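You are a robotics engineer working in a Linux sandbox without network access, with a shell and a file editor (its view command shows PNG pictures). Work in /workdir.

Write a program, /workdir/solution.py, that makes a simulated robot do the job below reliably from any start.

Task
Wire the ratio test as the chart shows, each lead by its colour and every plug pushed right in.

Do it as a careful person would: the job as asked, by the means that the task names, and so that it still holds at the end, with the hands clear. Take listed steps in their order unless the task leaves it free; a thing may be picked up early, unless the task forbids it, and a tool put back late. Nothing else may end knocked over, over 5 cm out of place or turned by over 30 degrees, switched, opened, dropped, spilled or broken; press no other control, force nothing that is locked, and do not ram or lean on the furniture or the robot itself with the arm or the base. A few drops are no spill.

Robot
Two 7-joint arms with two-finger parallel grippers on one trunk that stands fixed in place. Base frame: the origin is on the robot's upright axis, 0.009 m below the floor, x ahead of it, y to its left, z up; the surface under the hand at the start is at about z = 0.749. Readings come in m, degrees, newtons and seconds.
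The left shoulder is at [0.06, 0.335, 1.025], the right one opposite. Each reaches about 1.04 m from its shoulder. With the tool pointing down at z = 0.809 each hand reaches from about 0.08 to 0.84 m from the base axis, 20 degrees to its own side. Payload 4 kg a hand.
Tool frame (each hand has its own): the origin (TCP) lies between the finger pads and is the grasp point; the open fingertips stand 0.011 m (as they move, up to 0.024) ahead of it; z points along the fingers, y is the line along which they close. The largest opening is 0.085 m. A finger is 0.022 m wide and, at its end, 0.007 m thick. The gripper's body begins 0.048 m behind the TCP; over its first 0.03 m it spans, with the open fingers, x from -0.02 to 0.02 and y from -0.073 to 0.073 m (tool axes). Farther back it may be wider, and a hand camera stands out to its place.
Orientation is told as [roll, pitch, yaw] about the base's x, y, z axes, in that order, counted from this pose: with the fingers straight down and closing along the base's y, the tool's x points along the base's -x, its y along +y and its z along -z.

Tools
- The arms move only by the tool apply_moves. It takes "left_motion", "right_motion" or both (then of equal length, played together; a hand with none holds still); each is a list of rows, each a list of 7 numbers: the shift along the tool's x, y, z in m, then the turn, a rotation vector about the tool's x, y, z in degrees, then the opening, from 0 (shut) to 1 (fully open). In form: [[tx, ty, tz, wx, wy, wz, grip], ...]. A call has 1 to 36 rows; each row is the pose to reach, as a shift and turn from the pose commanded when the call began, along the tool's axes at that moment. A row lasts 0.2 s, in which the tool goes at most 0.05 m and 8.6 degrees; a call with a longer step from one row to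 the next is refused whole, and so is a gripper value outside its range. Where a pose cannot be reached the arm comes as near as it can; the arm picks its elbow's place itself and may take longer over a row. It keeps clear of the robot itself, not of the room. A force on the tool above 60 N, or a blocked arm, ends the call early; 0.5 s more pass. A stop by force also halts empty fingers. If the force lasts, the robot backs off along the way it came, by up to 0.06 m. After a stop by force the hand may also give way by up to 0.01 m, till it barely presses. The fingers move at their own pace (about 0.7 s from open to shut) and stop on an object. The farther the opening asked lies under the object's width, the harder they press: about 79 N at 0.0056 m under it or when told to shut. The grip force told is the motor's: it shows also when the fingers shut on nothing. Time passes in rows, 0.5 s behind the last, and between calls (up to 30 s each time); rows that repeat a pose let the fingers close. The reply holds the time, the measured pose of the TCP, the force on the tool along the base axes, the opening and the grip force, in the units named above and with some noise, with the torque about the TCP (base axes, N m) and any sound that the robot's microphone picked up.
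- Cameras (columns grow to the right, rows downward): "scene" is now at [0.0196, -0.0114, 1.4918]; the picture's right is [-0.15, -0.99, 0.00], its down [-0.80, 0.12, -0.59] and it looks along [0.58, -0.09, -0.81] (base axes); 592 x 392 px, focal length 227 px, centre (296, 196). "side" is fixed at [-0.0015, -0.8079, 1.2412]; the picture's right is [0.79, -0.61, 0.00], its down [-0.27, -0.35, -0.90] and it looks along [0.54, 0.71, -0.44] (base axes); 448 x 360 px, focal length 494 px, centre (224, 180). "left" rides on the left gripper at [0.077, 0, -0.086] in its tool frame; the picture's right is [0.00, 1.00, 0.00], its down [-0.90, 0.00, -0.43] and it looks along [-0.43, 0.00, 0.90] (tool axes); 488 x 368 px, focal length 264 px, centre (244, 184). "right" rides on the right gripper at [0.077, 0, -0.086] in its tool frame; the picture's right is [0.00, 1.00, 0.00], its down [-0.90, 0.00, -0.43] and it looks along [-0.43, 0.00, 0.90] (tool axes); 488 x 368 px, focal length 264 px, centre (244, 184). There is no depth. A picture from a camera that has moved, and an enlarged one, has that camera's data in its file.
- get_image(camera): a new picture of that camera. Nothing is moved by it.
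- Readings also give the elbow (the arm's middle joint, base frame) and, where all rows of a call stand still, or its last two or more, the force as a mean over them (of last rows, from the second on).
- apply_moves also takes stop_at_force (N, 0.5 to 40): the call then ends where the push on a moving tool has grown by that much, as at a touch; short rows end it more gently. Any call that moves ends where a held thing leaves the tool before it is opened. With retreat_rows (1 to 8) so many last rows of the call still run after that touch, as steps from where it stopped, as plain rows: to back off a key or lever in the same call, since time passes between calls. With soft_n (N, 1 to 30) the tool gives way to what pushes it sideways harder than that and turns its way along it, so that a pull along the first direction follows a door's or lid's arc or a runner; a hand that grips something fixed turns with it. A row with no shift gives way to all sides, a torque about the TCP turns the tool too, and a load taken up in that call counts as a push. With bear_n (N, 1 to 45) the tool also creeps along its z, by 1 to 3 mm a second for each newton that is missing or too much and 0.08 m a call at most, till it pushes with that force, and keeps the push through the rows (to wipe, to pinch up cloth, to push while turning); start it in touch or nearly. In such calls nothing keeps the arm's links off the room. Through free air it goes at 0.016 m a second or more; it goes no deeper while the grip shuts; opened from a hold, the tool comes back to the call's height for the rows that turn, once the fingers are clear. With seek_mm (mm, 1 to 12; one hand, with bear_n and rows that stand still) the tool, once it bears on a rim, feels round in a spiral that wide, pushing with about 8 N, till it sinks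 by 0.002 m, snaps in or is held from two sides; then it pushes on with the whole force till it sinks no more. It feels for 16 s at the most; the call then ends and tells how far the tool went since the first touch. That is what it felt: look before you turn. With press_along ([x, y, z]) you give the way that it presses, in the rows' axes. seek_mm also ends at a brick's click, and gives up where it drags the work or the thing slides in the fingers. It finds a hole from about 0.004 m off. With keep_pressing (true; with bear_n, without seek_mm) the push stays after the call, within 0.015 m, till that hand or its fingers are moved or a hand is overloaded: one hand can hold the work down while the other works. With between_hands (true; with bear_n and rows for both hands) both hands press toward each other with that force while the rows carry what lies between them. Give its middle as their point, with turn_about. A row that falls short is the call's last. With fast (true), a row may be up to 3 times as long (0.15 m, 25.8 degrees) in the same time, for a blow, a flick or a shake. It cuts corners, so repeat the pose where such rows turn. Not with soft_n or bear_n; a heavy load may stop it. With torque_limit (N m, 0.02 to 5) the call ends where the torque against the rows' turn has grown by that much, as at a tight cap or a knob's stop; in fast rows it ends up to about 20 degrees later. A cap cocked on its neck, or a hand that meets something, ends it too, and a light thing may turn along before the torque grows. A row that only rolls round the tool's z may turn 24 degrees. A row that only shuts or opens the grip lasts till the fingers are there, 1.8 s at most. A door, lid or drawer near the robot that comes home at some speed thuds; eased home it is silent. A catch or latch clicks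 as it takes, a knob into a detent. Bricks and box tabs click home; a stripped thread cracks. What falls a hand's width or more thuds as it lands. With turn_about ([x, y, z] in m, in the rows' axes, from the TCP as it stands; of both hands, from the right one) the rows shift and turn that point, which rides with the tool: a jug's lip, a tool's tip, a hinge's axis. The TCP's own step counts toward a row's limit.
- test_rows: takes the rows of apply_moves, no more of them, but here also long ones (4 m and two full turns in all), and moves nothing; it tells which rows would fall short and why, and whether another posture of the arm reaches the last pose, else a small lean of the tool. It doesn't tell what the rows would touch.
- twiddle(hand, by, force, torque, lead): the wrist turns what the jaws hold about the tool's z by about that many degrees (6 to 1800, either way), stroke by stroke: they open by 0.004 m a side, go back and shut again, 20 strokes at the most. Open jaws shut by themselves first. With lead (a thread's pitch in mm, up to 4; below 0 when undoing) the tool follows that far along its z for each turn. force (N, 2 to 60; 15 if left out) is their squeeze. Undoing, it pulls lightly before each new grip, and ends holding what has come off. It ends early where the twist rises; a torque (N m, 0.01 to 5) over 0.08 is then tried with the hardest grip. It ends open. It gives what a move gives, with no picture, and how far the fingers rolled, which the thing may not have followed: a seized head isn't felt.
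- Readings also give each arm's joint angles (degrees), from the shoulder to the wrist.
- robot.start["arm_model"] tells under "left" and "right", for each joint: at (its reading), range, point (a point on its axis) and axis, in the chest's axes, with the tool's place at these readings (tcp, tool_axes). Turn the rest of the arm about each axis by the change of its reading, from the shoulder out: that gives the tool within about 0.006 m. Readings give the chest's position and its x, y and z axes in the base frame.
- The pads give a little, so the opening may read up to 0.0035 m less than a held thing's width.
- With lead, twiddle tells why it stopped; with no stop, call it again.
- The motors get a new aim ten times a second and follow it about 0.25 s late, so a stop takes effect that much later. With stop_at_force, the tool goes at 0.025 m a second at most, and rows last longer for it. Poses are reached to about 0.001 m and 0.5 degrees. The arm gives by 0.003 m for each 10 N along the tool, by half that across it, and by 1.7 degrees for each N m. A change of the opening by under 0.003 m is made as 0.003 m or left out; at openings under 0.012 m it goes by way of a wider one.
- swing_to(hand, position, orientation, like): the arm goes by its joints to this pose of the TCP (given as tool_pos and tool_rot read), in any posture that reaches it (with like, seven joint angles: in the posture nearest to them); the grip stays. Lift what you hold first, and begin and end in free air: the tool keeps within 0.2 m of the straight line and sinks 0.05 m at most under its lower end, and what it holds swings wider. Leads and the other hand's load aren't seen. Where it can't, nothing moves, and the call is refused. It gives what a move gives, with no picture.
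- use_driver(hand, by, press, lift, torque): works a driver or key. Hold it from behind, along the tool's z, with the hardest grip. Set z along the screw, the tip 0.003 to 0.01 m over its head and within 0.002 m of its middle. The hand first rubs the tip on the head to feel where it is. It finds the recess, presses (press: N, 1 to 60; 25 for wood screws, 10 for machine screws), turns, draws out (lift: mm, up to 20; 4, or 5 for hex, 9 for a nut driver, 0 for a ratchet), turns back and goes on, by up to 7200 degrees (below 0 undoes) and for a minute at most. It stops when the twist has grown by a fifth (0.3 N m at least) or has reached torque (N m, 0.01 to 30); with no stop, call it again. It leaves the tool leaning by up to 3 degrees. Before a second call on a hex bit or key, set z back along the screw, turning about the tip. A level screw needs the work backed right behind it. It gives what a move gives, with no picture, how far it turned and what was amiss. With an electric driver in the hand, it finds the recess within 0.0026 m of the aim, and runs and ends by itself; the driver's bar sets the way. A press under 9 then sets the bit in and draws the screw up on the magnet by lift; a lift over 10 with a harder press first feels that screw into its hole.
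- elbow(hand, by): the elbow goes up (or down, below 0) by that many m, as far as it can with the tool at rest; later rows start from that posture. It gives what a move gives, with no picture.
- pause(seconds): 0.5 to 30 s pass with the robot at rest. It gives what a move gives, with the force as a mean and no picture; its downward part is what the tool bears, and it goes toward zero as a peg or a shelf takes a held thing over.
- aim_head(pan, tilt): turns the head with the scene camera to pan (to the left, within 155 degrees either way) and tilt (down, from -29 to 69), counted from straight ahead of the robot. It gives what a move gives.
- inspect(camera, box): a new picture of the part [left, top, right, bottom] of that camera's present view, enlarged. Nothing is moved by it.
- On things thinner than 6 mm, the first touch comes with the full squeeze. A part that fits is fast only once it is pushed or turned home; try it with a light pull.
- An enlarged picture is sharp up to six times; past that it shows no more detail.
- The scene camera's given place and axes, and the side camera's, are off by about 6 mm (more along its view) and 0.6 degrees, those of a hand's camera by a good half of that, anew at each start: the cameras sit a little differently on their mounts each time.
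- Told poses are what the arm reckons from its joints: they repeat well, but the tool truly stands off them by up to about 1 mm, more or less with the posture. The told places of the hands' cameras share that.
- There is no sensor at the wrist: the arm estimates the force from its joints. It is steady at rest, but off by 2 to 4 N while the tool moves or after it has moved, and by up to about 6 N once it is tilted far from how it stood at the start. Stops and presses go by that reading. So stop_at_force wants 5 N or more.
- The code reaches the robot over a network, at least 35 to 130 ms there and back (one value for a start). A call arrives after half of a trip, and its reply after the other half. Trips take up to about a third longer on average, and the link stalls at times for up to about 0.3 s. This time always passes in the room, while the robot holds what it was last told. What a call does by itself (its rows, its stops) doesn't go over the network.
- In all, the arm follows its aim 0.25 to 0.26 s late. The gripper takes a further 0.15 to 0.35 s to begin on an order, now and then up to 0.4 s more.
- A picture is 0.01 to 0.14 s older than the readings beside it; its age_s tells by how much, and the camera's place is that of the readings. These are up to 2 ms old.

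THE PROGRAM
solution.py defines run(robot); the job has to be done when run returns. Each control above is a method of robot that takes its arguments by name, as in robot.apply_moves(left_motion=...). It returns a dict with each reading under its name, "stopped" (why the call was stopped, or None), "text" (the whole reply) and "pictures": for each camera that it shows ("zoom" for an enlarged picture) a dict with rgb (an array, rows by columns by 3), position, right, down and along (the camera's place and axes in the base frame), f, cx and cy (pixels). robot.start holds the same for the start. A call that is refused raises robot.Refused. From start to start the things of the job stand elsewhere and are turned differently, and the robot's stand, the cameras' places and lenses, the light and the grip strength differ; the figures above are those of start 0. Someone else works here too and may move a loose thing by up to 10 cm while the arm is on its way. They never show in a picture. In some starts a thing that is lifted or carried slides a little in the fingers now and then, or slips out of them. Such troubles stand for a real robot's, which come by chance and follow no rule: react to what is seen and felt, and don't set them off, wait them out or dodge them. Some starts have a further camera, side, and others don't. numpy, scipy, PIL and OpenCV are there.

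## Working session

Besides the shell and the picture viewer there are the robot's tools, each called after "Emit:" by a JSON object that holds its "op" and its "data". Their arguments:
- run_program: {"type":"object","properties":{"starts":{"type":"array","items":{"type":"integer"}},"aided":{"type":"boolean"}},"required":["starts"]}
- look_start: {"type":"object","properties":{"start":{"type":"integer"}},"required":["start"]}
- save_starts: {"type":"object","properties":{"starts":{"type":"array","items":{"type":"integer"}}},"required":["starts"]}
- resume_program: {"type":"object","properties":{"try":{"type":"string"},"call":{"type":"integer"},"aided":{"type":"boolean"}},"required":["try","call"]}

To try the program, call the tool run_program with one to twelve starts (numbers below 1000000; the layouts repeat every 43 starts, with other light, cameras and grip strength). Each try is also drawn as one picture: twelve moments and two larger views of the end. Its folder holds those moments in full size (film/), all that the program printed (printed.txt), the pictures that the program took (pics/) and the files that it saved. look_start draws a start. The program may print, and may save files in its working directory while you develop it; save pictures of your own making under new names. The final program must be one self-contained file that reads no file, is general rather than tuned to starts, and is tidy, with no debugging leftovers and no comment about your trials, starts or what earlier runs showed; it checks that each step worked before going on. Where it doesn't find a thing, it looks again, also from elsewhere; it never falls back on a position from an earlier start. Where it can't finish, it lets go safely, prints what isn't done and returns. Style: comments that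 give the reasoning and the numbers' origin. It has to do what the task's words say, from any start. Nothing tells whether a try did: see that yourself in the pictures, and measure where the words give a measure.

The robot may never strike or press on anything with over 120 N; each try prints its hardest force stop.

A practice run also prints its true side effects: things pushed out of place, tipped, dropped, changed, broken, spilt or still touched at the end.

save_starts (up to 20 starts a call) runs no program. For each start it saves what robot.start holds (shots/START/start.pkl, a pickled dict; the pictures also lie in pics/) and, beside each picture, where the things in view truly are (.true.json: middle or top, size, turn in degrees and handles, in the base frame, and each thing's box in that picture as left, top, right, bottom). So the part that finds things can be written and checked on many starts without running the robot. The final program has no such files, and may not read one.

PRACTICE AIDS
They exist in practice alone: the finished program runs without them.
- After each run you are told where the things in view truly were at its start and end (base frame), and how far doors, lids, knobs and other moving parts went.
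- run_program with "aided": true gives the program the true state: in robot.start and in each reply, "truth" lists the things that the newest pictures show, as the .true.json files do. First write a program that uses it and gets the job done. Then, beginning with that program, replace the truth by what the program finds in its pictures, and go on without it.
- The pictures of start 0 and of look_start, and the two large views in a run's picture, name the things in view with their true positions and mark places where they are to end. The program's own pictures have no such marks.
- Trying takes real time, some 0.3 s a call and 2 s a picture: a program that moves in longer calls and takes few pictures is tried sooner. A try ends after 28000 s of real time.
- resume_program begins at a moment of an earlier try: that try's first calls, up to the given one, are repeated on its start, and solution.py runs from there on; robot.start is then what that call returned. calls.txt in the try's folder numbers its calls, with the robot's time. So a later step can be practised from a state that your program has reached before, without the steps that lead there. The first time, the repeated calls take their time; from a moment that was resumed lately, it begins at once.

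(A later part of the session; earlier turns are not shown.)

```bash
cd /workdir && cat src/f_job.py
```

```text
from e_grip import *  #DEV

WIRING = {RED: (0, 2), BLACK: (1, 3), YELLOW: (4, 8), BLUE: (7, 9), WHITE: (5, 6)}
TETHER = 0.27  # how far from a seated plug the shortest lead's other plug can lie, with slack
CAREFUL = 0.075  # the longest swing with a lead in the hand: a box that it drags stays near its place
STEPS = 50     # five for each plug; one or two are usual


class Step(NamedTuple):
    """Something that could be done next: take `piece` and put it into socket `number`, with
    `hoist` after lifting its whole lead free; or, with no number, pull its lead away from the
    place `stuck`, or `rake` it away from a box."""
    cost: float
    piece: Piece
    grip: Grip
    number: int = None
    hoist: bool = False
    stuck: np.ndarray = None
    rake: bool = False


class Plan(NamedTuple):
    """How a step is done: by which hand, beginning in which posture, and with which pose and
    posture over the socket. A hand that doesn't get there lays the plug down for the other."""
    cost: float
    step: Step
    hand: Hand
    start: np.ndarray
    over: np.ndarray = None
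    posture: np.ndarray = None


class Job:
    def __init__(self, robot):
        self.robot = robot
        self.hands = [Hand(robot, "left"), Hand(robot, "right")]
        self.bench = Bench(robot, self.hands)
        self.entries = {}  # (hand, socket number): ways in, as worked out since the last look
        self.tried = []  # pieces that were gone for without a plug going home

    def free_sockets(self, colour):
        return [number for number in WIRING[colour] if number not in self.bench.seated]

    def anchors(self, colour):
        return [self.bench.socket(number) for number in WIRING[colour] if number in self.bench.seated]

    # ---- what to do next

    def doubt(self, piece):
        """What speaks against going for this piece: that it hardly looks like one (plugs score
        over 0.6, other things less), or that it was gone for in vain."""
        near = 0.015 if piece.is_plug else 0.035
        again = sum(other.colour == piece.colour and length(other.place - piece.place) < near for other in self.tried)
        return 50 * short(0.6, piece.score) + 5 * again

    def grip_for(self, piece):
        return best_grip(piece, self.bench.map, self.bench.sheet, self.bench, 0.005, self.in_reach)

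    def lies_on_top(self, plugs):
        """Whether the cord shows unbroken from one plug to the other."""
        parts = ndimage.label(self.bench.map == plugs[0].colour, np.ones((3, 3)))[0]
        cells = [self.bench.sheet.cells(plug.place).round().astype(int) for plug in plugs]
        one, other = (set(parts[row - 4:row + 5, column - 4:column + 5].ravel()) for row, column in cells)
        return bool(one & other - {0})

    def steps_for(self, colour):
        """What could be done next for this lead."""
        bench, free = self.bench, self.free_sockets(colour)
        plugs = find_plugs(bench.map, bench.sheet, colour, bench.top)
        log(COLOURS[colour], [(p.place[:2].round(3).tolist(), round(p.heading), round(p.score, 2)) for p in plugs[:3]])  #LOG
        plugs = sorted(sorted(plugs, key=self.doubt)[:len(free)], key=lambda plug: -plug.place @ level(bench.heading + 90))
        grips = [self.grip_for(plug) for plug in plugs]
        sound = [grip is not None and self.doubt(plug) < 9 for plug, grip in zip(plugs, grips)]
        steps = []
        for (k, plug), (j, number) in itertools.product(enumerate(plugs), enumerate(free)):
            if grips[k] is None:
                continue
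            # A lead that is twisted round another one would end up linked with it, and a dragged
            # plug lands under others. So unless the lead lies on top and its other plug can stay
            # where it is, the first plug is lifted till all of the lead hangs free.
            hoist = len(free) == 2 and not (
                len(plugs) == 2 and sound[1 - k] and self.lies_on_top(plugs)
                and length((bench.socket(number) - plugs[1 - k].place)[:2])
                < max(TETHER, length(plugs[0].place - plugs[1].place) - 0.11))
            steps.append(Step(grips[k].cost + self.doubt(plug) + 7 * hoist + (j != k), plug, grips[k], number, hoist))
        if not any(sound):
            steps += self.pulls_for(colour, plugs)
        delay = self.delay(colour)
        return [step._replace(cost=step.cost + delay) for step in steps]

    def pulls_for(self, colour, plugs):
        """Where no plug of a lead can be seen or taken, one is pulled out by the cord, or raked out."""
        bench, anchors = self.bench, self.anchors(colour)
        # Only what lies before the sockets: cords that show farther back arch high over the boxes.
        before = (bench.sheet.points() - bench.middle) @ level(bench.heading) < 0.03
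        cords = find_cords(bench.map, bench.sheet, colour, bench.top & before)
        plugs = [plug for plug in plugs if plug.score > 0.5]
        if not cords + plugs:
            return []
        start = (anchors or [np.mean([piece.place for piece in cords + plugs], axis=0)])[0]
        stuck = max(plugs or cords, key=lambda end: length(end.place - start)).place
        steps = []
        for piece in cords + plugs:
            # Near its seated plug a cord is still on its way down.
            cost = (self.doubt(piece) + 20 * abs(length(piece.place - stuck) - 0.04)
                    + sum(150 * short(0.12, length(piece.place - anchor)) for anchor in anchors))
            grip, rake = None if piece.is_plug else self.grip_for(piece), rake_for(piece, bench, self.in_reach)
            if grip is not None:
                steps.append(Step(5 + cost + grip.cost, piece, grip, stuck=stuck))
            if rake is not None:
                steps.append(Step(7 + cost + rake.cost, piece, rake, rake=True))
        return steps

    def covered(self, colour):
        """How often this lead passes under loose ones, which it would lift: its cord shows in
        that many more parts than it has together with them."""
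        labels = self.bench.map
        own = labels == colour
        others = np.isin(labels, [other for other in WIRING if other != colour and self.free_sockets(other)])
        joined = ndimage.binary_dilation(own, iterations=2, mask=~others)
        apart, together = ((np.bincount(ndimage.label(mask)[0][own], minlength=1) > 100).sum()
                           for mask in (joined, joined | others))
        return max(0, apart - together)

    def delay(self, colour):
        """What speaks for leaving this lead till later."""
        failures = sum(piece.colour == colour for piece in self.tried)
        if self.anchors(colour):  # a half-wired lead lies in every other one's way
            return 2 * failures + (14 if self.covered(colour) else -22)
        # A lead that spans free sockets may sag onto them.
        first, last = sorted(WIRING[colour])
        spanned = sum(number not in self.bench.seated for number in range(first + 1, last))
        return 0.7 * failures + 1.0 * spanned

    # ---- ways of the hand

    def raised(self, pose, height):
        return np.r_[pose[:2], self.bench.z + height, pose[3:]]

    def look_pose(self, pose):
        """Where the hand's camera looks straight down on what this pose would grip."""
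        look = self.raised(pose_at(pose[:3] - 0.025 * level(pose[3]), pose[3], 10), 0.09)
        obstacles = self.bench.obstacles()
        while gripper_gap(look, obstacles) < 0.008:
            look = shifted(look, 0.01 * UP)
        return look

    def ways_to_take(self, hand, pose):
        """The postures in which this hand can look, grip in this pose and lift."""
        return hand.arm.postures([self.look_pose(pose), pose, self.raised(pose, 0.05)])

    def in_reach(self, pose, hands=None):
        return any(any(self.ways_to_take(hand, pose)) for hand in hands or self.hands)

    def ways_in(self, hand, number):
        """The poses over a socket from which this hand has room to push a plug home,
        as (cost, pose, posture). Head-on is best: the neighbours' cords are farthest then."""
        if (hand, number) not in self.entries:
            ways, obstacles = [], self.bench.obstacles()
            for turn in range(-72, 73, 8):
                home = pose_at(self.bench.socket(number) + SHOULDER * UP,
                               self.bench.box_of(number).heading + turn, 90 + PICK_TILT)
                over = shifted(home, 0.066 * UP)
                if turn == 0 or gripper_gap(home + [0, 0, 0, 4 * np.sign(turn), 0, 0], obstacles) > 0.002:
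                    ways += [(strain ** 2 + abs(turn) / 50, over, posture)
                             for strain, posture, _ in hand.arm.postures([over, home])]
            self.entries[hand, number] = ways
        return self.entries[hand, number]

    def takers(self, number):
        """The hands that could put a plug into this socket."""
        return [hand for hand in self.hands if number is not None and self.ways_in(hand, number)] or self.hands

    def in_front(self, pose):
        """The nearest place from which the hand can go sideways without running into the leads
        that are in: at this height their loops stand out 8 cm at most before the sockets."""
        ahead = level(self.bench.heading)
        lane = min(box.origin @ ahead for box in self.bench.instruments) - 0.11
        return self.raised(shifted(pose, -short(pose[:3] @ ahead, lane) * ahead), 0.16)

    def plans_for(self, step):
        plans = []
        for hand in self.hands:
            for strain, start, end in self.ways_to_take(hand, step.grip.pose):
                cost = step.cost + strain ** 2 + 0.1 * length(start - hand.rest_joints)
                plans.append(Plan(cost + 3, step, hand, start))
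                if step.number is not None:
                    plans += [Plan(cost + more + 0.2 * length(posture - end), step, hand, start, over, posture)
                              for more, over, posture in self.ways_in(hand, step.number)]
        return plans

    def next_plan(self):
        """The best thing to do next, or None. A plan adds 3 to its step's cost at the most."""
        self.entries, plans = {}, []
        steps = [step for colour in WIRING if self.free_sockets(colour) for step in self.steps_for(colour)]
        for step in sorted(steps, key=lambda step: step.cost)[:6]:
            plans += self.plans_for(step)
        plan = min(plans, key=lambda plan: plan.cost, default=None)
        if plan: step = plan.step; log("  plan", COLOURS[step.piece.colour], step.number, "H" * step.hoist + "R" * step.rake + plan.hand.side[0], round(step.cost, 1), step.grip.pose[[0, 1]].round(2), step.grip.pose[3:].round(), plan.over is not None and round(plan.over[3]))  #LOG
        return plan

    # ---- taking and laying down

    def pick(self, plan):
        """Looks at the piece from close by, feels down beside it and shuts the fingers on it.
        Returns it as found and the grip."""
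        bench, hand, piece, pose = self.bench, plan.hand, plan.step.piece, plan.step.grip.pose
        look = self.look_pose(pose)
        hand.glide([self.raised(look, 0.24), look], plan.start)
        hand.opening = opening_for(piece)
        hand.go(look)
        sheet = Sheet(piece.place, pose[3], 0.14, 0.14, 0.0005)
        labels = bench.labels([hand.camera.take()], sheet)
        labels[bench.sheet.sample(bench.top, sheet.points()) < 0.5] = UNSEEN
        dump("near", labels)  #LOG
        close = np.linalg.norm(sheet.points() - piece.place, axis=-1) < 0.03
        found = (find_plugs if piece.is_plug else find_cords)(labels, sheet, piece.colour, close)
        # What hangs in the air shows in another place from here than from the head.
        astray = distances(bench.map != piece.colour, bench.sheet)
        found = [other._replace(aloft=bench.sheet.sample(astray, [other.place])[0] > 0.004)
                 for other in found if length(other.place - piece.place) < 0.03]
        if not found:
            raise Trouble("it isn't where it seemed to lie")

        def unwound(goal):
            return np.r_[goal[:3], look[3] + wrap(goal[3] - look[3]), goal[4:]]

        def in_reach(goal):
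            return abs(wrap(goal[3] - look[3])) < 90 and hand.arm.strain(hand.joints(), [look, unwound(goal)])[0] < 1.1
        options = [(other, best_grip(other, labels, sheet, bench, 0.001, in_reach)) for other in found]
        options = [(grip.cost + 3 * other.aloft + 50 * short(0.6, other.score) + 100 * length(other.place - piece.place),
                    other, grip) for other, grip in options if grip is not None]
        if not options:
            raise Trouble("there is no room for the fingers")
        _, seen, grip = min(options, key=lambda option: option[0])
        log("   near", ((seen.place - piece.place)[:2] * 1e3).round(), round(wrap(seen.heading - piece.heading)), round(seen.score, 2), grip and (grip.pose[4:], grip.slide, round(float(grip.cost), 1)))  #LOG
        if seen.aloft: log("   NOTE aloft")  #LOG
        hand.opening = opening_for(seen)
        down = shifted(unwound(grip.pose), (bench.z - fingertips(grip.pose, hand.opening)[:, 2].min()) * UP)
        back = -tool_frame(down)[1][:, 2] * [1, 1, 0] * (down[5] != 0)
        hand.go(shifted(down, 0.06 * UP + 0.02 * back), shifted(down, 0.035 * UP), step=0.015)
        hand.creep(shifted(down, 0.018 * UP))
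        hand.go(shifted(down, 0.017 * UP))
        if not hand.feel(0.033, 8, step=0.003):
            raise Trouble("the fingers didn't find the mat")
        log("   touch", round((hand.pose()[2] - down[2]) * 1e3, 1))  #LOG
        # Bearing down a little, the fingers follow the mat, or slip off a cord, as they shut.
        width = hand.fingers(0.0, sink=0.002)
        log("   touch", round((hand.pose()[2] - down[2]) * 1e3, 1), width)  #LOG
        if width < (0.008 if piece.is_plug else EMPTY):
            raise Trouble("the fingers shut on nothing")
        return seen, grip._replace(pose=hand.pose())

    def rake(self, plan):
        """Sets the shut fingers down behind the piece and draws them 9 cm away from the box. They
        may come to stand on the piece, so they feel down again once they have rolled off it."""
        hand, pose = plan.hand, plan.step.grip.pose
        way = level(heading_of(-tool_frame(pose)[1][:, 2]))
        look = self.look_pose(pose)
        hand.glide([self.raised(look, 0.24), look], plan.start)
        hand.fingers(0.0)
        hand.go(shifted(pose, 0.07 * UP + 0.04 * way), step=0.015)
        hand.creep(shifted(pose, 0.02 * UP))
        for distance in (0.012, 0.078):
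            if not hand.feel(0.033, 6, step=0.003) or hand.pose()[2] > pose[2] + 0.014:
                raise Trouble("the fingers didn't find the mat")
            log("   NOTE rake", round((hand.pose()[2] - pose[2]) * 1e3, 1))  #LOG
            hand.go(shifted(hand.pose(), distance * way), step=0.005, stop_at_force=10)
        hand.go(shifted(hand.pose(), 0.03 * UP - 0.008 * way), step=0.01)
< truncated lines 270-290 >
...il + cord))[:, None]
        costs = (np.linalg.norm(places - piece.place, axis=1) + 0.3 * self.cramped(lands) + 8 * short(0.08, trail)
                 + 0.5 * self.cramped(places) + 5 * self.overstretch(piece, places, TETHER - cord))
        return [shifted(pose, places[k] - piece.place) for k in np.argsort(costs)[:120:3]]

    def room(self, own):
        """For each cell of the bench's map, how far the bare mat reaches round it, the cells `own` aside."""
        return distances(heights_of(np.where(own, MAT, self.bench.map), self.bench.sheet) == 0, self.bench.sheet)

    def awkward(self, places, number):
        """How far these places lie outside the easy reach of the hands that serve this socket:
        with the fingers down, that is 0.34 to 0.58 m from the shoulder."""
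        spans = [np.linalg.norm((places - hand.arm.points[0])[:, :2], axis=1) for hand in self.takers(number)]
        return np.min([short(span, 0.58) + short(0.34, span) for span in spans], axis=0)

    def clear_places(self, plug, pose, number):
        """Poses in which to let go of the plug, the best first: with bare mat round it, and
        where a hand can take it again the right way for this socket."""
        bench, sheet, obstacles = self.bench, self.bench.sheet, self.bench.obstacles()
        room = self.room((bench.map == plug.colour) & (np.linalg.norm(sheet.points() - plug.place, axis=-1) < 0.1))
        places = Sheet(plug.place, 0, 0.4, 0.7, 0.015).points().reshape(-1, 3)
        shifts = places - plug.place
        moves = np.linalg.norm(shifts, axis=1)
        base = (moves + 2 * short(0.02, moves) + self.cramped(places) + 30 * self.overstretch(plug, places, TETHER)
                + 8 * self.awkward(places, number) + 12 * short(0.026, sheet.sample(room, places))
                + short(0, shifts @ level(plug.heading)))  # a cord that is pushed springs back
        options = []
        for turn in range(-90, 91, 30):
            pin = level(plug.heading + turn)
            camera = np.linalg.norm((places[:, None] - 0.1 * pin - obstacles)[..., :2], axis=-1).min(axis=1)
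            costs = (base + 6 * short(0.012, sheet.sample(room, places + TIP * pin))
                     + 6 * short(0.065, camera) + abs(turn) / 800)
            options += [(costs[k], k, turn) for k in np.argsort(costs)[:10]]
        for _, k, turn in sorted(options):
            if self.in_reach(pose_at(places[k], plug.heading + turn + 180, PICK_TILT), self.takers(number)):
                yield pose + [*shifts[k], turn, 0, 0]

    def hoist(self, plan, pose):
        """The way that lifts a lead till it hangs free (the longest one hangs 0.43 m from the
        hand), and lets it down on top of the others, with its free plug to one side of the socket."""
        bench, number, colour = self.bench, plan.step.number, plan.step.piece.colour
        other = sum(WIRING[colour]) - number
        places = np.array([bench.socket(number) - front * level(bench.heading) + left * level(bench.heading + 90)
                           for front in (0.12, 0.15, 0.18, 0.21) for left in (-0.22, -0.17, 0.17, 0.22)])
        span = np.linalg.norm((places - plan.hand.arm.points[0])[:, :2], axis=1)
        costs = (self.cramped(places) + 4 * self.awkward(places, other) + 20 * short(span, 0.78)
                 + 6 * short(0.04, bench.sheet.sample(self.room(bench.map == colour), places)))
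        landing = pose_at(places[costs.argmin()], 0, 0)
        middle = pose_at(bench.middle - 0.15 * level(bench.heading), 0, 0)
        log("   NOTE hoist", landing[:2].round(2))  #LOG
        return [self.raised((pose + 2 * middle) / 3, 0.52), self.raised(1.15 * landing - 0.15 * self.in_front(plan.over), 0.44)]

    def lay_down(self, plan, piece, pose):
        """Carries the piece to a better place, or as far as its lead lets it, and lets go there."""
        hand, stuck = plan.hand, plan.step.stuck
        height = max(0.04, hand.pose()[2] - self.bench.z)
        start = self.raised(hand.pose(), height)
        places = self.clear_places(piece, pose, plan.step.number) if stuck is None else self.pulls(piece, pose, stuck)
        place = next((p for p in places if hand.arm.strain(hand.joints(), [start, p])[0] < 0.9), pose)
        log("   NOTE lay", (place - pose)[[0, 1, 3]].round(2))  #LOG
        hand.go(start, step=0.015)
        try:
            hand.go(self.raised(place, height), self.raised(place, 0.03), step=0.01, stop_at_force=9)
        except Trouble:
            log("   NOTE taut")  #LOG
            hand.go(0.85 * hand.pose() + 0.15 * start)
        hand.feel(hand.pose()[2] - self.bench.z, 5, step=0.004)
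        hand.fingers(0.024)

    # ---- plugging in

    def sight_socket(self, held, number, heading, touch=None):
        """From 2 cm up, where one close picture shows both the pin and the socket under it.
        Returns the socket's place, or None, and whether the pin shows."""
        hand, socket = held.hand, self.bench.socket(number)
        hand.creep(held.upright(socket + 0.02 * UP + 0.004 * level(heading), heading))
        picture = hand.camera.zoom(held.tip() - 0.004 * hand.frame()[1][:, 0], 5.5)
        shows = held.measure(picture, touch)
        ring = find_ring(picture, socket, self.bench.scale, SOCKET_IS_RED[number])
        if ring is not None: mark(picture, [picture.project(ring)]); log("   ring off", ((ring - socket) * 1e3).round(1))  #LOG
        if ring is None or not shows: log("   NOTE", "-ring" * (ring is None) + "-pin" * (not shows))  #LOG
        return ring, shows

    def touch_panel(self, held, place, heading):
        """Sets the pin's tip down on the panel there, and lifts it again."""
        hand = held.hand
        hand.creep(held.upright(place + 0.009 * UP, heading))
        if not hand.feel(0.024, 5):
            raise Trouble("the pin didn't find the panel")
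        log("   NOTE at", round((held.tip()[2] - place[2]) * 1e3, 1))  #LOG
        touch = (*hand.frame(), place[2])
        hand.go(shifted(hand.pose(), 0.008 * UP))
        return touch

    def sweep(self, held, number, heading, way):
        """Draws the pin low over the socket, `way` degrees from straight back, to push a cord
        off it: from and to as far as the arm and the plugs that are in allow."""
        hand, socket, obstacles = held.hand, self.bench.socket(number), self.bench.obstacles()

        def end(turn):
            # Toward the back the panel is flat for 3 cm; toward the front there is free air.
            for reach in np.linspace(0.09 if abs(wrap(turn)) > 100 else 0.028, 0, 7):
                place = socket + reach * level(self.bench.box_of(number).heading + turn)
                pose = held.upright(place + 0.002 * UP, heading)
                if gripper_gap(pose, obstacles) > 0.001 and hand.arm.strain(hand.joints(), [hand.pose(), pose])[0] < 0.95:
                    break
            return pose
        first, last = end(way + 180), end(way)
        log("   NOTE sweep", way)  #LOG
        hand.go(shifted(hand.pose(), 0.03 * UP), shifted(first, 0.045 * UP), shifted(first, 0.015 * UP), step=0.015)
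        hand.send(list(between([hand.pose(), first, last], 0.005, 8)), stop_at_force=6)
        hand.go(shifted(hand.pose(), 0.035 * UP), step=0.01)

    def start_pin(self, held, ring, heading, tries):
        """Brings the pin into the socket's mouth. Returns the force reading in free air just over
        it, or None if the pin stood on something instead. The mouth takes a pin that is 1.5 mm
        off, and between the pads the tip can only be off along the fingers."""
        hand = held.hand
        for offset in (0, 0.0025, -0.0025, 0.005, -0.005)[:tries]:
            over = ring + 0.003 * UP + offset * level(heading)
            for _ in range(4):
                if length(held.tip() - over) > 0.002 or length((held.tip() - over)[:2]) > 0.0004:
                    hand.go(held.upright(over, heading), step=0.005)
            calm = hand.told("ft_force")
            hand.feel(0.016, 7, step=0.0015)
            log("   sunk", round((ring[2] - held.tip()[2]) * 1e3, 1))  #LOG
            if ring[2] - held.tip()[2] > 0.0025:
                return calm
            hand.go(shifted(hand.pose(), 0.004 * UP))
        return None

    def push_home(self, held, ring, heading, calm):
        """Pushes the started plug in till it snaps; if it won't, draws it out again."""
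        hand = held.hand
        for again in (False, True):
            if again:  # The plug stands in the socket by itself: take it anew, deeper between the pads.
                hand.fingers(0.02)
                hand.creep(pose_at(ring + 0.005 * level(heading) + 0.024 * UP, heading, 90 + PICK_TILT))
                held.state = np.array([0.0, -0.005, 0.0])
                if hand.fingers(0.0) < 0.008:
                    raise Trouble("the plug fell out of its socket")
            # Under this height the fingers would be on the panel; 45 N is over the stiffest fit's 36.
            hand.press(calm, ring[2] + 0.013, 45)
            log("   home", round((ring[2] - held.tip()[2]) * 1e3, 1), hand.snapped)  #LOG
            if hand.snapped:
                return True
        hand.go(shifted(hand.pose(), 0.04 * UP), step=0.004)
        return False

    def plug_in(self, held, number, heading):
        """The camera tells the tip's line of sight but hardly how far along it the tip is, so
        the tip first touches the panel beside the socket's disc. After that, one picture gives
        the step from tip to socket, whatever the camera's errors. Whatever goes wrong here is
        most likely a cord in the way, so the socket is swept between tries."""
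        held.hand.snapped = False
        for way, side in ((None, 0), (0, 180), (180, 0), (30, 180), (150, 30), (-150, -30)):
            if way is not None:
                self.sweep(held, number, heading, way)
            first, showed = self.sight_socket(held, number, heading)
            if first is not None and not showed:
                held.assume_tipped()
            touch = self.touch_panel(held, self.bench.socket(number) + 0.012 * level(heading + side), heading)
            ring, shows = self.sight_socket(held, number, heading, touch)
            ring = first if ring is None else ring
            if ring is not None:
                calm = self.start_pin(held, ring, heading, 3 if shows else 5)
                if calm is not None and self.push_home(held, ring, heading, calm):
                    return
        raise Trouble("the plug doesn't go into its socket")

    def withdraw(self, hand):
        """Lets go and goes to rest: from a socket first back and to the front, then up."""
        if hand.opening == 0:
            hand.fingers(0.02)
        pose = hand.pose()
        if pose[4] > 45:
            back = shifted(pose, -0.02 * tool_frame(pose)[1][:, 2])
            hand.send(list(between([pose, back, shifted(back, 0.025 * UP)], 0.01, 8)))
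            hand.park(self.in_front(back), self.raised(self.in_front(back), 0.28), stride=0.13)
        else:
            hand.send(list(between([pose, shifted(pose, 0.06 * UP)], 0.02, 8)))
            hand.park(self.raised(pose, 0.26), stride=0.13)

    def carry_out(self, plan):
        bench, hand, step = self.bench, plan.hand, plan.step
        self.tried.append(step.piece)
        if step.rake:
            self.rake(plan)
            return
        piece, grip = self.pick(plan)
        depth = bite(grip.pose, piece, bench.z)
        # A wider grip than the plug's has caught something else as well.
        if plan.over is None or depth < FIRM or abs(grip.pose[4] - PICK_TILT) > 5 or hand.width() > 0.0138:
            self.lay_down(plan, piece, grip.pose)
            return
        lifted, high, front = self.raised(grip.pose, 0.05), self.in_front(grip.pose), self.in_front(plan.over)
        hand.go(lifted, step=0.02)
        posture = hand.joints()
        try:
            hand.glide([high, *(self.hoist(plan, high) if step.hoist else []), front, plan.over], plan.posture, CAREFUL)
            self.plug_in(Held(hand, bench.scale, -grip.slide, 0.0085 - depth), step.number, plan.over[3])
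        except (Trouble, self.robot.Refused):
            import sys; log("   NOTE", sys.exc_info()[1])  #LOG
            if hand.opening == 0 and hand.width() > EMPTY:
                if length((hand.pose() - lifted)[:3]) > 0.02:
                    now = self.raised(hand.pose(), 0.16)
                    hand.glide([now, self.in_front(now), high, lifted], posture, CAREFUL)
                self.lay_down(plan, piece, grip.pose)
            return
        bench.seated[step.number] = piece.colour
        self.tried = [other for other in self.tried if other.colour != piece.colour]

    def clear_off(self, hand):
        """Brings the hand to rest; where something stops it on its way, from there again."""
        for _ in range(4):
            try:
                return self.withdraw(hand)
            except (Trouble, self.robot.Refused):
                import sys; log("TROUBLE withdraw", sys.exc_info()[1])  #LOG
                hand.fingers(0.03)  # a cord may be caught between them
        raise Trouble(f"the {hand.side} hand doesn't get clear")

    def find_instruments(self):
        """Surveys the bench; if the sockets aren't all seen or were moved meanwhile, again,
        with the head turned another way."""
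        for aim in (None, (0, 54), (15, 48), (-15, 60)):
            try:
                for hand in self.hands:
                    hand.park()
                if aim:
                    self.bench.aim(*aim)
                return self.bench.survey()
            except (Trouble, self.robot.Refused) as trouble:
                log("TROUBLE survey", trouble)  #LOG
                reason = str(trouble)
        raise Trouble(reason)

    def work(self):
        bench = self.bench
        self.find_instruments()
        for _ in range(STEPS):
            bench.look()
            if len(bench.seated) == len(SOCKETS):
                print("steps", _)  #LOG
                return
            plan = self.next_plan()
            if plan is None:
                bench.look(by_hands=True)
                plan = self.next_plan()
            if plan is None:
                raise Trouble("no loose plug or cord is in sight and in reach")
            try:
                self.carry_out(plan)
            except (Trouble, self.robot.Refused):
                import sys; log("TROUBLE", sys.exc_info()[1])  #LOG
                pass  # the next look shows what is left to do, and this piece counts as tried
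            self.clear_off(plan.hand)
        raise Trouble("too many steps went wrong")


def run(robot):
    job = Job(robot)
    try:
        job.work()
    except (Trouble, robot.Refused) as trouble:
        missing = [f"{COLOURS[colour]} in {SOCKETS[number]}" for colour in WIRING for number in job.free_sockets(colour)]
        print(f"Stopped: {trouble}. Not plugged in: {', '.join(missing) or 'nothing'}.")
```

```bash
cd /workdir && sed -n 268,292p src/f_job.py; cat src/e_grip.py
```

```text
            hand.go(shifted(hand.pose(), distance * way), step=0.005, stop_at_force=10)
        hand.go(shifted(hand.pose(), 0.03 * UP - 0.008 * way), step=0.01)

    def cramped(self, places):
        """What speaks against a plug lying at these places: the bench's edge or a box near by."""
        bench = self.bench
        edge = bench.sheet.sample(distances(bench.top, bench.sheet), places)
        boxes = np.linalg.norm((places[:, None] - bench.obstacles())[..., :2], axis=-1).min(axis=1)
        return (30 * short(0.035, edge) + 4 * short(0.06, edge) + 30 * short(0.06, boxes) + 4 * short(0.09, boxes)
                + 30 * short(0.05, (bench.middle - places) @ level(bench.heading)))

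    def overstretch(self, piece, places, reach):
        """How far these places lie beyond what the piece's lead allows, if it is plugged in."""
        return sum((short(np.linalg.norm((places - anchor)[:, :2], axis=1), max(reach, length((piece.place - anchor)[:2])))
                    for anchor in self.anchors(piece.colour)), np.zeros(len(places)))

    def pulls(self, piece, pose, stuck):
        """Poses to carry the piece to, the best first, so that its lead's `stuck` end trails
        at least 8 cm and into the open."""
        places = Sheet(piece.place, 0, 0.4, 0.4, 0.01).points().reshape(-1, 3)
        cord = length(piece.place - stuck) + 0.01
        trail = short(np.linalg.norm(places - stuck, axis=1), cord)
        lands = stuck + (places - stuck) * (trail / (trail + cord))[:, None]
        costs = (np.linalg.norm(places - piece.place, axis=1) + 0.3 * self.cramped(lands) + 8 * short(0.08, trail)
                 + 0.5 * self.cramped(places) + 5 * self.overstretch(piece, places, TETHER - cord))
from d_bench import *  #DEV

# A plug is picked with the camera on its cord's side and the fingers leaning 15 degrees toward
# the pin. Turned upright, it is then held from the front, with the wrist clear above the
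# panels and the camera looking down past the plug at the pin and the socket.
PICK_TILT = -15.0
FIRM = 0.0035  # least bite with which a plug keeps its place under a hard push


class Grip(NamedTuple):
    """A way to take a piece: the hand's pose when its fingers touch down, how far toward the
    pin from the usual place it holds, and what speaks against it."""
    pose: np.ndarray
    slide: float
    cost: float


def opening_for(piece):
    """2 mm of room on each side of a plug. For a cord, the least that is taken up directly,
    or more where it hangs at an unknown height and so isn't quite where it shows."""
    return 0.0165 if piece.is_plug else 0.022 if piece.aloft else 0.0125


def bite(pose, piece, mat_z):
    """How far the fingertips reach past the axis of a piece that lies on the mat."""
    tcp, axes = tool_frame(pose)
    axis = piece.place + np.linspace(TAIL, SHOULDER, 30)[:, None] * level(piece.heading)
    axis[:, 2] = mat_z + (PLUG_RADIUS if piece.is_plug else CORD_RADIUS)
    x, _, z = ((axis - tcp) @ axes).T
    return float((FINGERTIP - z)[abs(x) <= PAD].max(initial=-1))


def best_grip(piece, labels, sheet, bench, gap, in_reach):
    """The grip with which the fingers get deepest beside this piece, past whatever else lies
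    there, `gap` clear of the boxes and `in_reach`; or None."""
    local = Sheet(piece.place, piece.heading, 0.1, 0.08, 0.001)
    around = ndimage.map_coordinates(labels, np.moveaxis(sheet.cells(local.points()), -1, 0), order=0, cval=MAT)
    on_axis = abs(np.arange(local.shape[1]) - local.half[1]) * local.cell < opening_for(piece) / 2 + 0.001
    around[(around == piece.colour) & on_axis] = MAT
    heights, obstacles = bench.z + heights_of(around, local), bench.obstacles()
    obstacles = obstacles[np.argsort(np.linalg.norm(obstacles - piece.place, axis=1))[:400]]
    # (turn from the piece's heading, tilt, slide); the upright ones only serve to lay it elsewhere.
    ways = [(turn, 0.0, slide) for turn in (180, 0) for slide in ((0.003, 0.015, -0.009) if piece.is_plug else (0,))]
    ways += [(180, PICK_TILT, slide) for slide in (0.0, 0.003, -0.003) if piece.is_plug]
    rolls = [roll for roll in sorted(range(-24, 25, 4), key=abs) if piece.is_plug or abs(roll) <= 8]
    grips = []
    for turn, tilt, slide in ways:
        for roll in rolls:
            pose = pose_at(piece.place + slide * level(piece.heading), piece.heading + turn, tilt, roll)
            tips = fingertips(pose, opening_for(piece))
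            pose[2] += bench.z - tips[:, 2].min()
            if gripper_gap(pose, obstacles, opening_for(piece)) > gap:
                tips = fingertips(pose, opening_for(piece))
                lift = (local.sample(heights, tips) - tips[:, 2]).max()
                pose[2] += lift
                depth = bite(pose, piece, bench.z)
                cost = 1000 * lift + abs(roll) / 5 + 60 * abs(slide) + 4 * (tilt != PICK_TILT or depth < FIRM)
                if depth > (0.001 if piece.is_plug else -0.0005):
                    grips.append(Grip(pose, slide, cost + 2 * (tilt == PICK_TILT and depth < FIRM)))
                break
    return next((grip for grip in sorted(grips, key=lambda grip: grip.cost) if in_reach(grip.pose)), None)


def rake_for(piece, bench, in_reach):
    """The pose in which the shut fingers stand on the mat between a box and a piece that lies
    too near it to be gripped, or None. Leaning 30 degrees from the box, they and their
    linkage need 13 mm of room."""
    away = min((box.away(piece.place) for box in bench.instruments), key=length)
    if length(away) > 0.06:
        return None
    way = level(heading_of(away))
    for room, side in itertools.product((0.0155, 0.019, 0.023), (1, -1)):
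        behind = min(0.014, length(away) - room)
        pose = pose_at(piece.place, heading_of(way) + 90 * side, 0, 30 * side)
        tips = fingertips(pose, 0)
        pose = shifted(pose, (bench.z - tips[:, 2].min()) * UP - (behind + ((tips - piece.place) @ way).max()) * way)
        if gripper_gap(pose, bench.obstacles(), 0) > 0.001 and in_reach(pose):
            return Grip(pose, 0.0, 300 * short(0.008, behind))
    return None


def find_pin(picture, expected):
    """The gold pin in an enlarged picture of the held plug, where it points straight down:
    the pixel of its tip, and the row where the plug's body begins to hide it."""
    red, green, blue = np.moveaxis(cv2.GaussianBlur(np.float32(picture.rgb), (0, 0), 1.2) + 1, -1, 0)
    # Green over blue, free of cast and shade: about 0.3 on the pin, under 0.1 on its mirror image
    # in the panel, none on the print, the discs or the fingers.
    blue *= np.median(green / blue)
    gold = np.clip(((green - blue) / (green + blue + 40) - 0.05) / 0.13, 0, 1)
    gold *= np.clip((green / red - 0.35) / 0.15, 0, 1)  # not a red plug
    gold = ndimage.grey_closing(gold, (1, 21))  # down its middle the pin mirrors the socket's disc
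    half = round(PIN_RADIUS * picture.f / length(expected - picture.position))
    core, side = cv2.blur(gold, (2 * half - 7, 1)), cv2.blur(gold, (7, 1))
    left, right = np.roll(side, half + 6, axis=1), np.roll(side, -half - 6, axis=1)
    # The tip is where a bar that is no wider than the pin ends; a yellow plug or cord is wider.
    bar = cv2.blur(core - 0.35 * (left + right) - 0.3 * np.maximum(left, right), (1, half))
    ending = np.roll(bar, half // 2, axis=0) - 0.5 * np.roll(cv2.blur(core, (1, 5)), -4, axis=0)
    u, v = picture.project(expected).round().astype(int)
    window = np.zeros(gold.shape, bool)
    window[max(v - 8 * half, 2 * half):v + 8 * half, max(u - half, 0):u + half] = True
    row, column = np.unravel_index((ending * window).argmax(), gold.shape)
    if ending[row, column] < 0.3:
        return None
    on = (core - np.minimum(left, right))[:, column] > 0.4 * core[row - half // 2, column]
    runs = ndimage.label(ndimage.binary_closing(on, np.ones(5)))[0]
    rows = np.flatnonzero(on & (runs == runs[row - half // 2]))
    if not half / 2 < len(rows) < 7 * half:
        return None
    end = gold[rows[-1] - half:rows[-1], column - half - 4:column + half + 5].mean(axis=0)
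    middle = column + np.average(np.arange(-half - 4, half + 5), weights=end)
    log("   pin", round(float(ending[row, column]), 2), int(u), int(v), round(middle, 1), rows[-1], rows[0])  #LOG
    mark(picture, [(middle, rows[-1]), (middle, rows[0])])  #LOG
    return np.array([middle, rows[-1] + 0.5]), rows[0] - 0.5


def find_ring(picture, near, scale, is_red):
    """The bright metal ring of a red or a black socket within 7 mm of `near`, or None."""
    sheet = Sheet(near, 0, 0.026, 0.026, 0.0002)
    red, green, _ = cv2.split(np.log(sheet.draw(picture, cv2.GaussianBlur(picture.rgb, (0, 0), 1))[0] + 15))
    redness = np.median(ring_means(red - green, sheet.cell, 0.004, 0.006, 12), axis=0)
    hole, ring, rim = (ring_means(green, sheet.cell, a * scale, b * scale, 12)
                       for a, b in ((0.0015, 0.0021), (0.0025, 0.003), (0.0035, 0.0045)))
    score = np.sort(ring - np.maximum(hole, rim), axis=0)[2:8].mean(axis=0)
    score[(np.linalg.norm(sheet.points() - near, axis=-1) > 0.007) | ((redness > 0.35) != is_red)] = 0
    log("   ring", score.max().round(2))  #LOG
    if score.max() < 0.15:
        return None
    return sheet.point(ndimage.center_of_mass(np.clip(score - 0.7 * score.max(), 0, None)))


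class Held:
    """How a plug sits in the fingers. The pads keep it in the tool's x-z plane, where it can
    slide along itself, lie deeper or shallower, and turn."""

    def __init__(self, hand, scale, slide, depth):
        self.hand, self.scale = hand, scale
        self.state, self.aside = np.array([slide, depth, 0.0]), 0.0

    def local(self, along, across=0.0, state=None):
        """A point of the plug from the TCP in tool axes; `across` counts away from the hand."""
        slide, depth, turn = self.state if state is None else state
        angle = np.radians(turn - PICK_TILT)
        axis, normal = np.array([-np.cos(angle), 0, np.sin(angle)]), np.array([np.sin(angle), 0, np.cos(angle)])
        return [0, self.aside, GRIP] + (along * self.scale + slide) * axis + (across * self.scale + depth) * normal

    def tip(self):
        tcp, axes = self.hand.frame()
        return tcp + axes @ self.local(TIP)

    def upright(self, tip, heading):
        """The hand's pose that has the plug point straight down with its tip there."""
        pose = pose_at([0, 0, 0], heading, 90 + PICK_TILT - np.clip(self.state[2], -6, 18))
        tcp, axes = tool_frame(pose)
        return shifted(pose, tip - tcp - axes @ self.local(TIP))

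    def assume_tipped(self):
        """The body hides the pin of a plug that was picked with its tail held up by the cord.
        That takes a turn of about 16 degrees, and its tip lay on the mat then."""
        if self.state[2] == 0:
            self.state += [0, PLUG_RADIUS - PIN_RADIUS - TIP * np.sin(np.radians(16)), 16]

    def measure(self, picture, touch):
        """Updates the plug's place from a close picture; tells whether the pin shows in it. The
        length of pin that shows gives the turn, and then the tip's row the slide. `touch` is the
        hand's frame when the tip last stood on a panel, and that panel's height; it adds the depth."""
        seen = find_pin(picture, self.tip())
        tcp, axes = self.hand.frame()
        size = length(self.tip() - picture.position) / picture.f

        def misses(state):
            def row(along, across):
                return picture.project(tcp + axes @ self.local(along, across, state))[1]
            out = list((state - self.state) / [0.0015, 0.0008, 5.0])
            if seen is not None:
                out += [(row(TIP - 0.0005, -0.0013) - seen[0][1]) * size / 0.0001,
                        (row(SHOULDER, -PLUG_RADIUS) - seen[1]) * size / 0.0003]
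            if touch is not None:
                tcp_then, axes_then, panel = touch
                out.append(((tcp_then + axes_then @ self.local(TIP, 0, state))[2] - panel) / 0.0001)
            return out
        self.state = optimize.least_squares(misses, self.state, x_scale=[0.001, 0.001, 1]).x
        if seen is not None:
            self.aside += (seen[0][0] - picture.project(self.tip())[0]) * size
        log("   held", (self.state * [1e3, 1e3, 1]).round(1), round(self.aside * 1e3, 1), np.round(misses(self.state)[3:], 1))  #LOG
        if self.hand.width() < 0.008 or np.any(np.abs(self.state) > [0.009, 0.011, 28]):
            raise Trouble("the plug has slid too far in the fingers")
        return seen is not None
```

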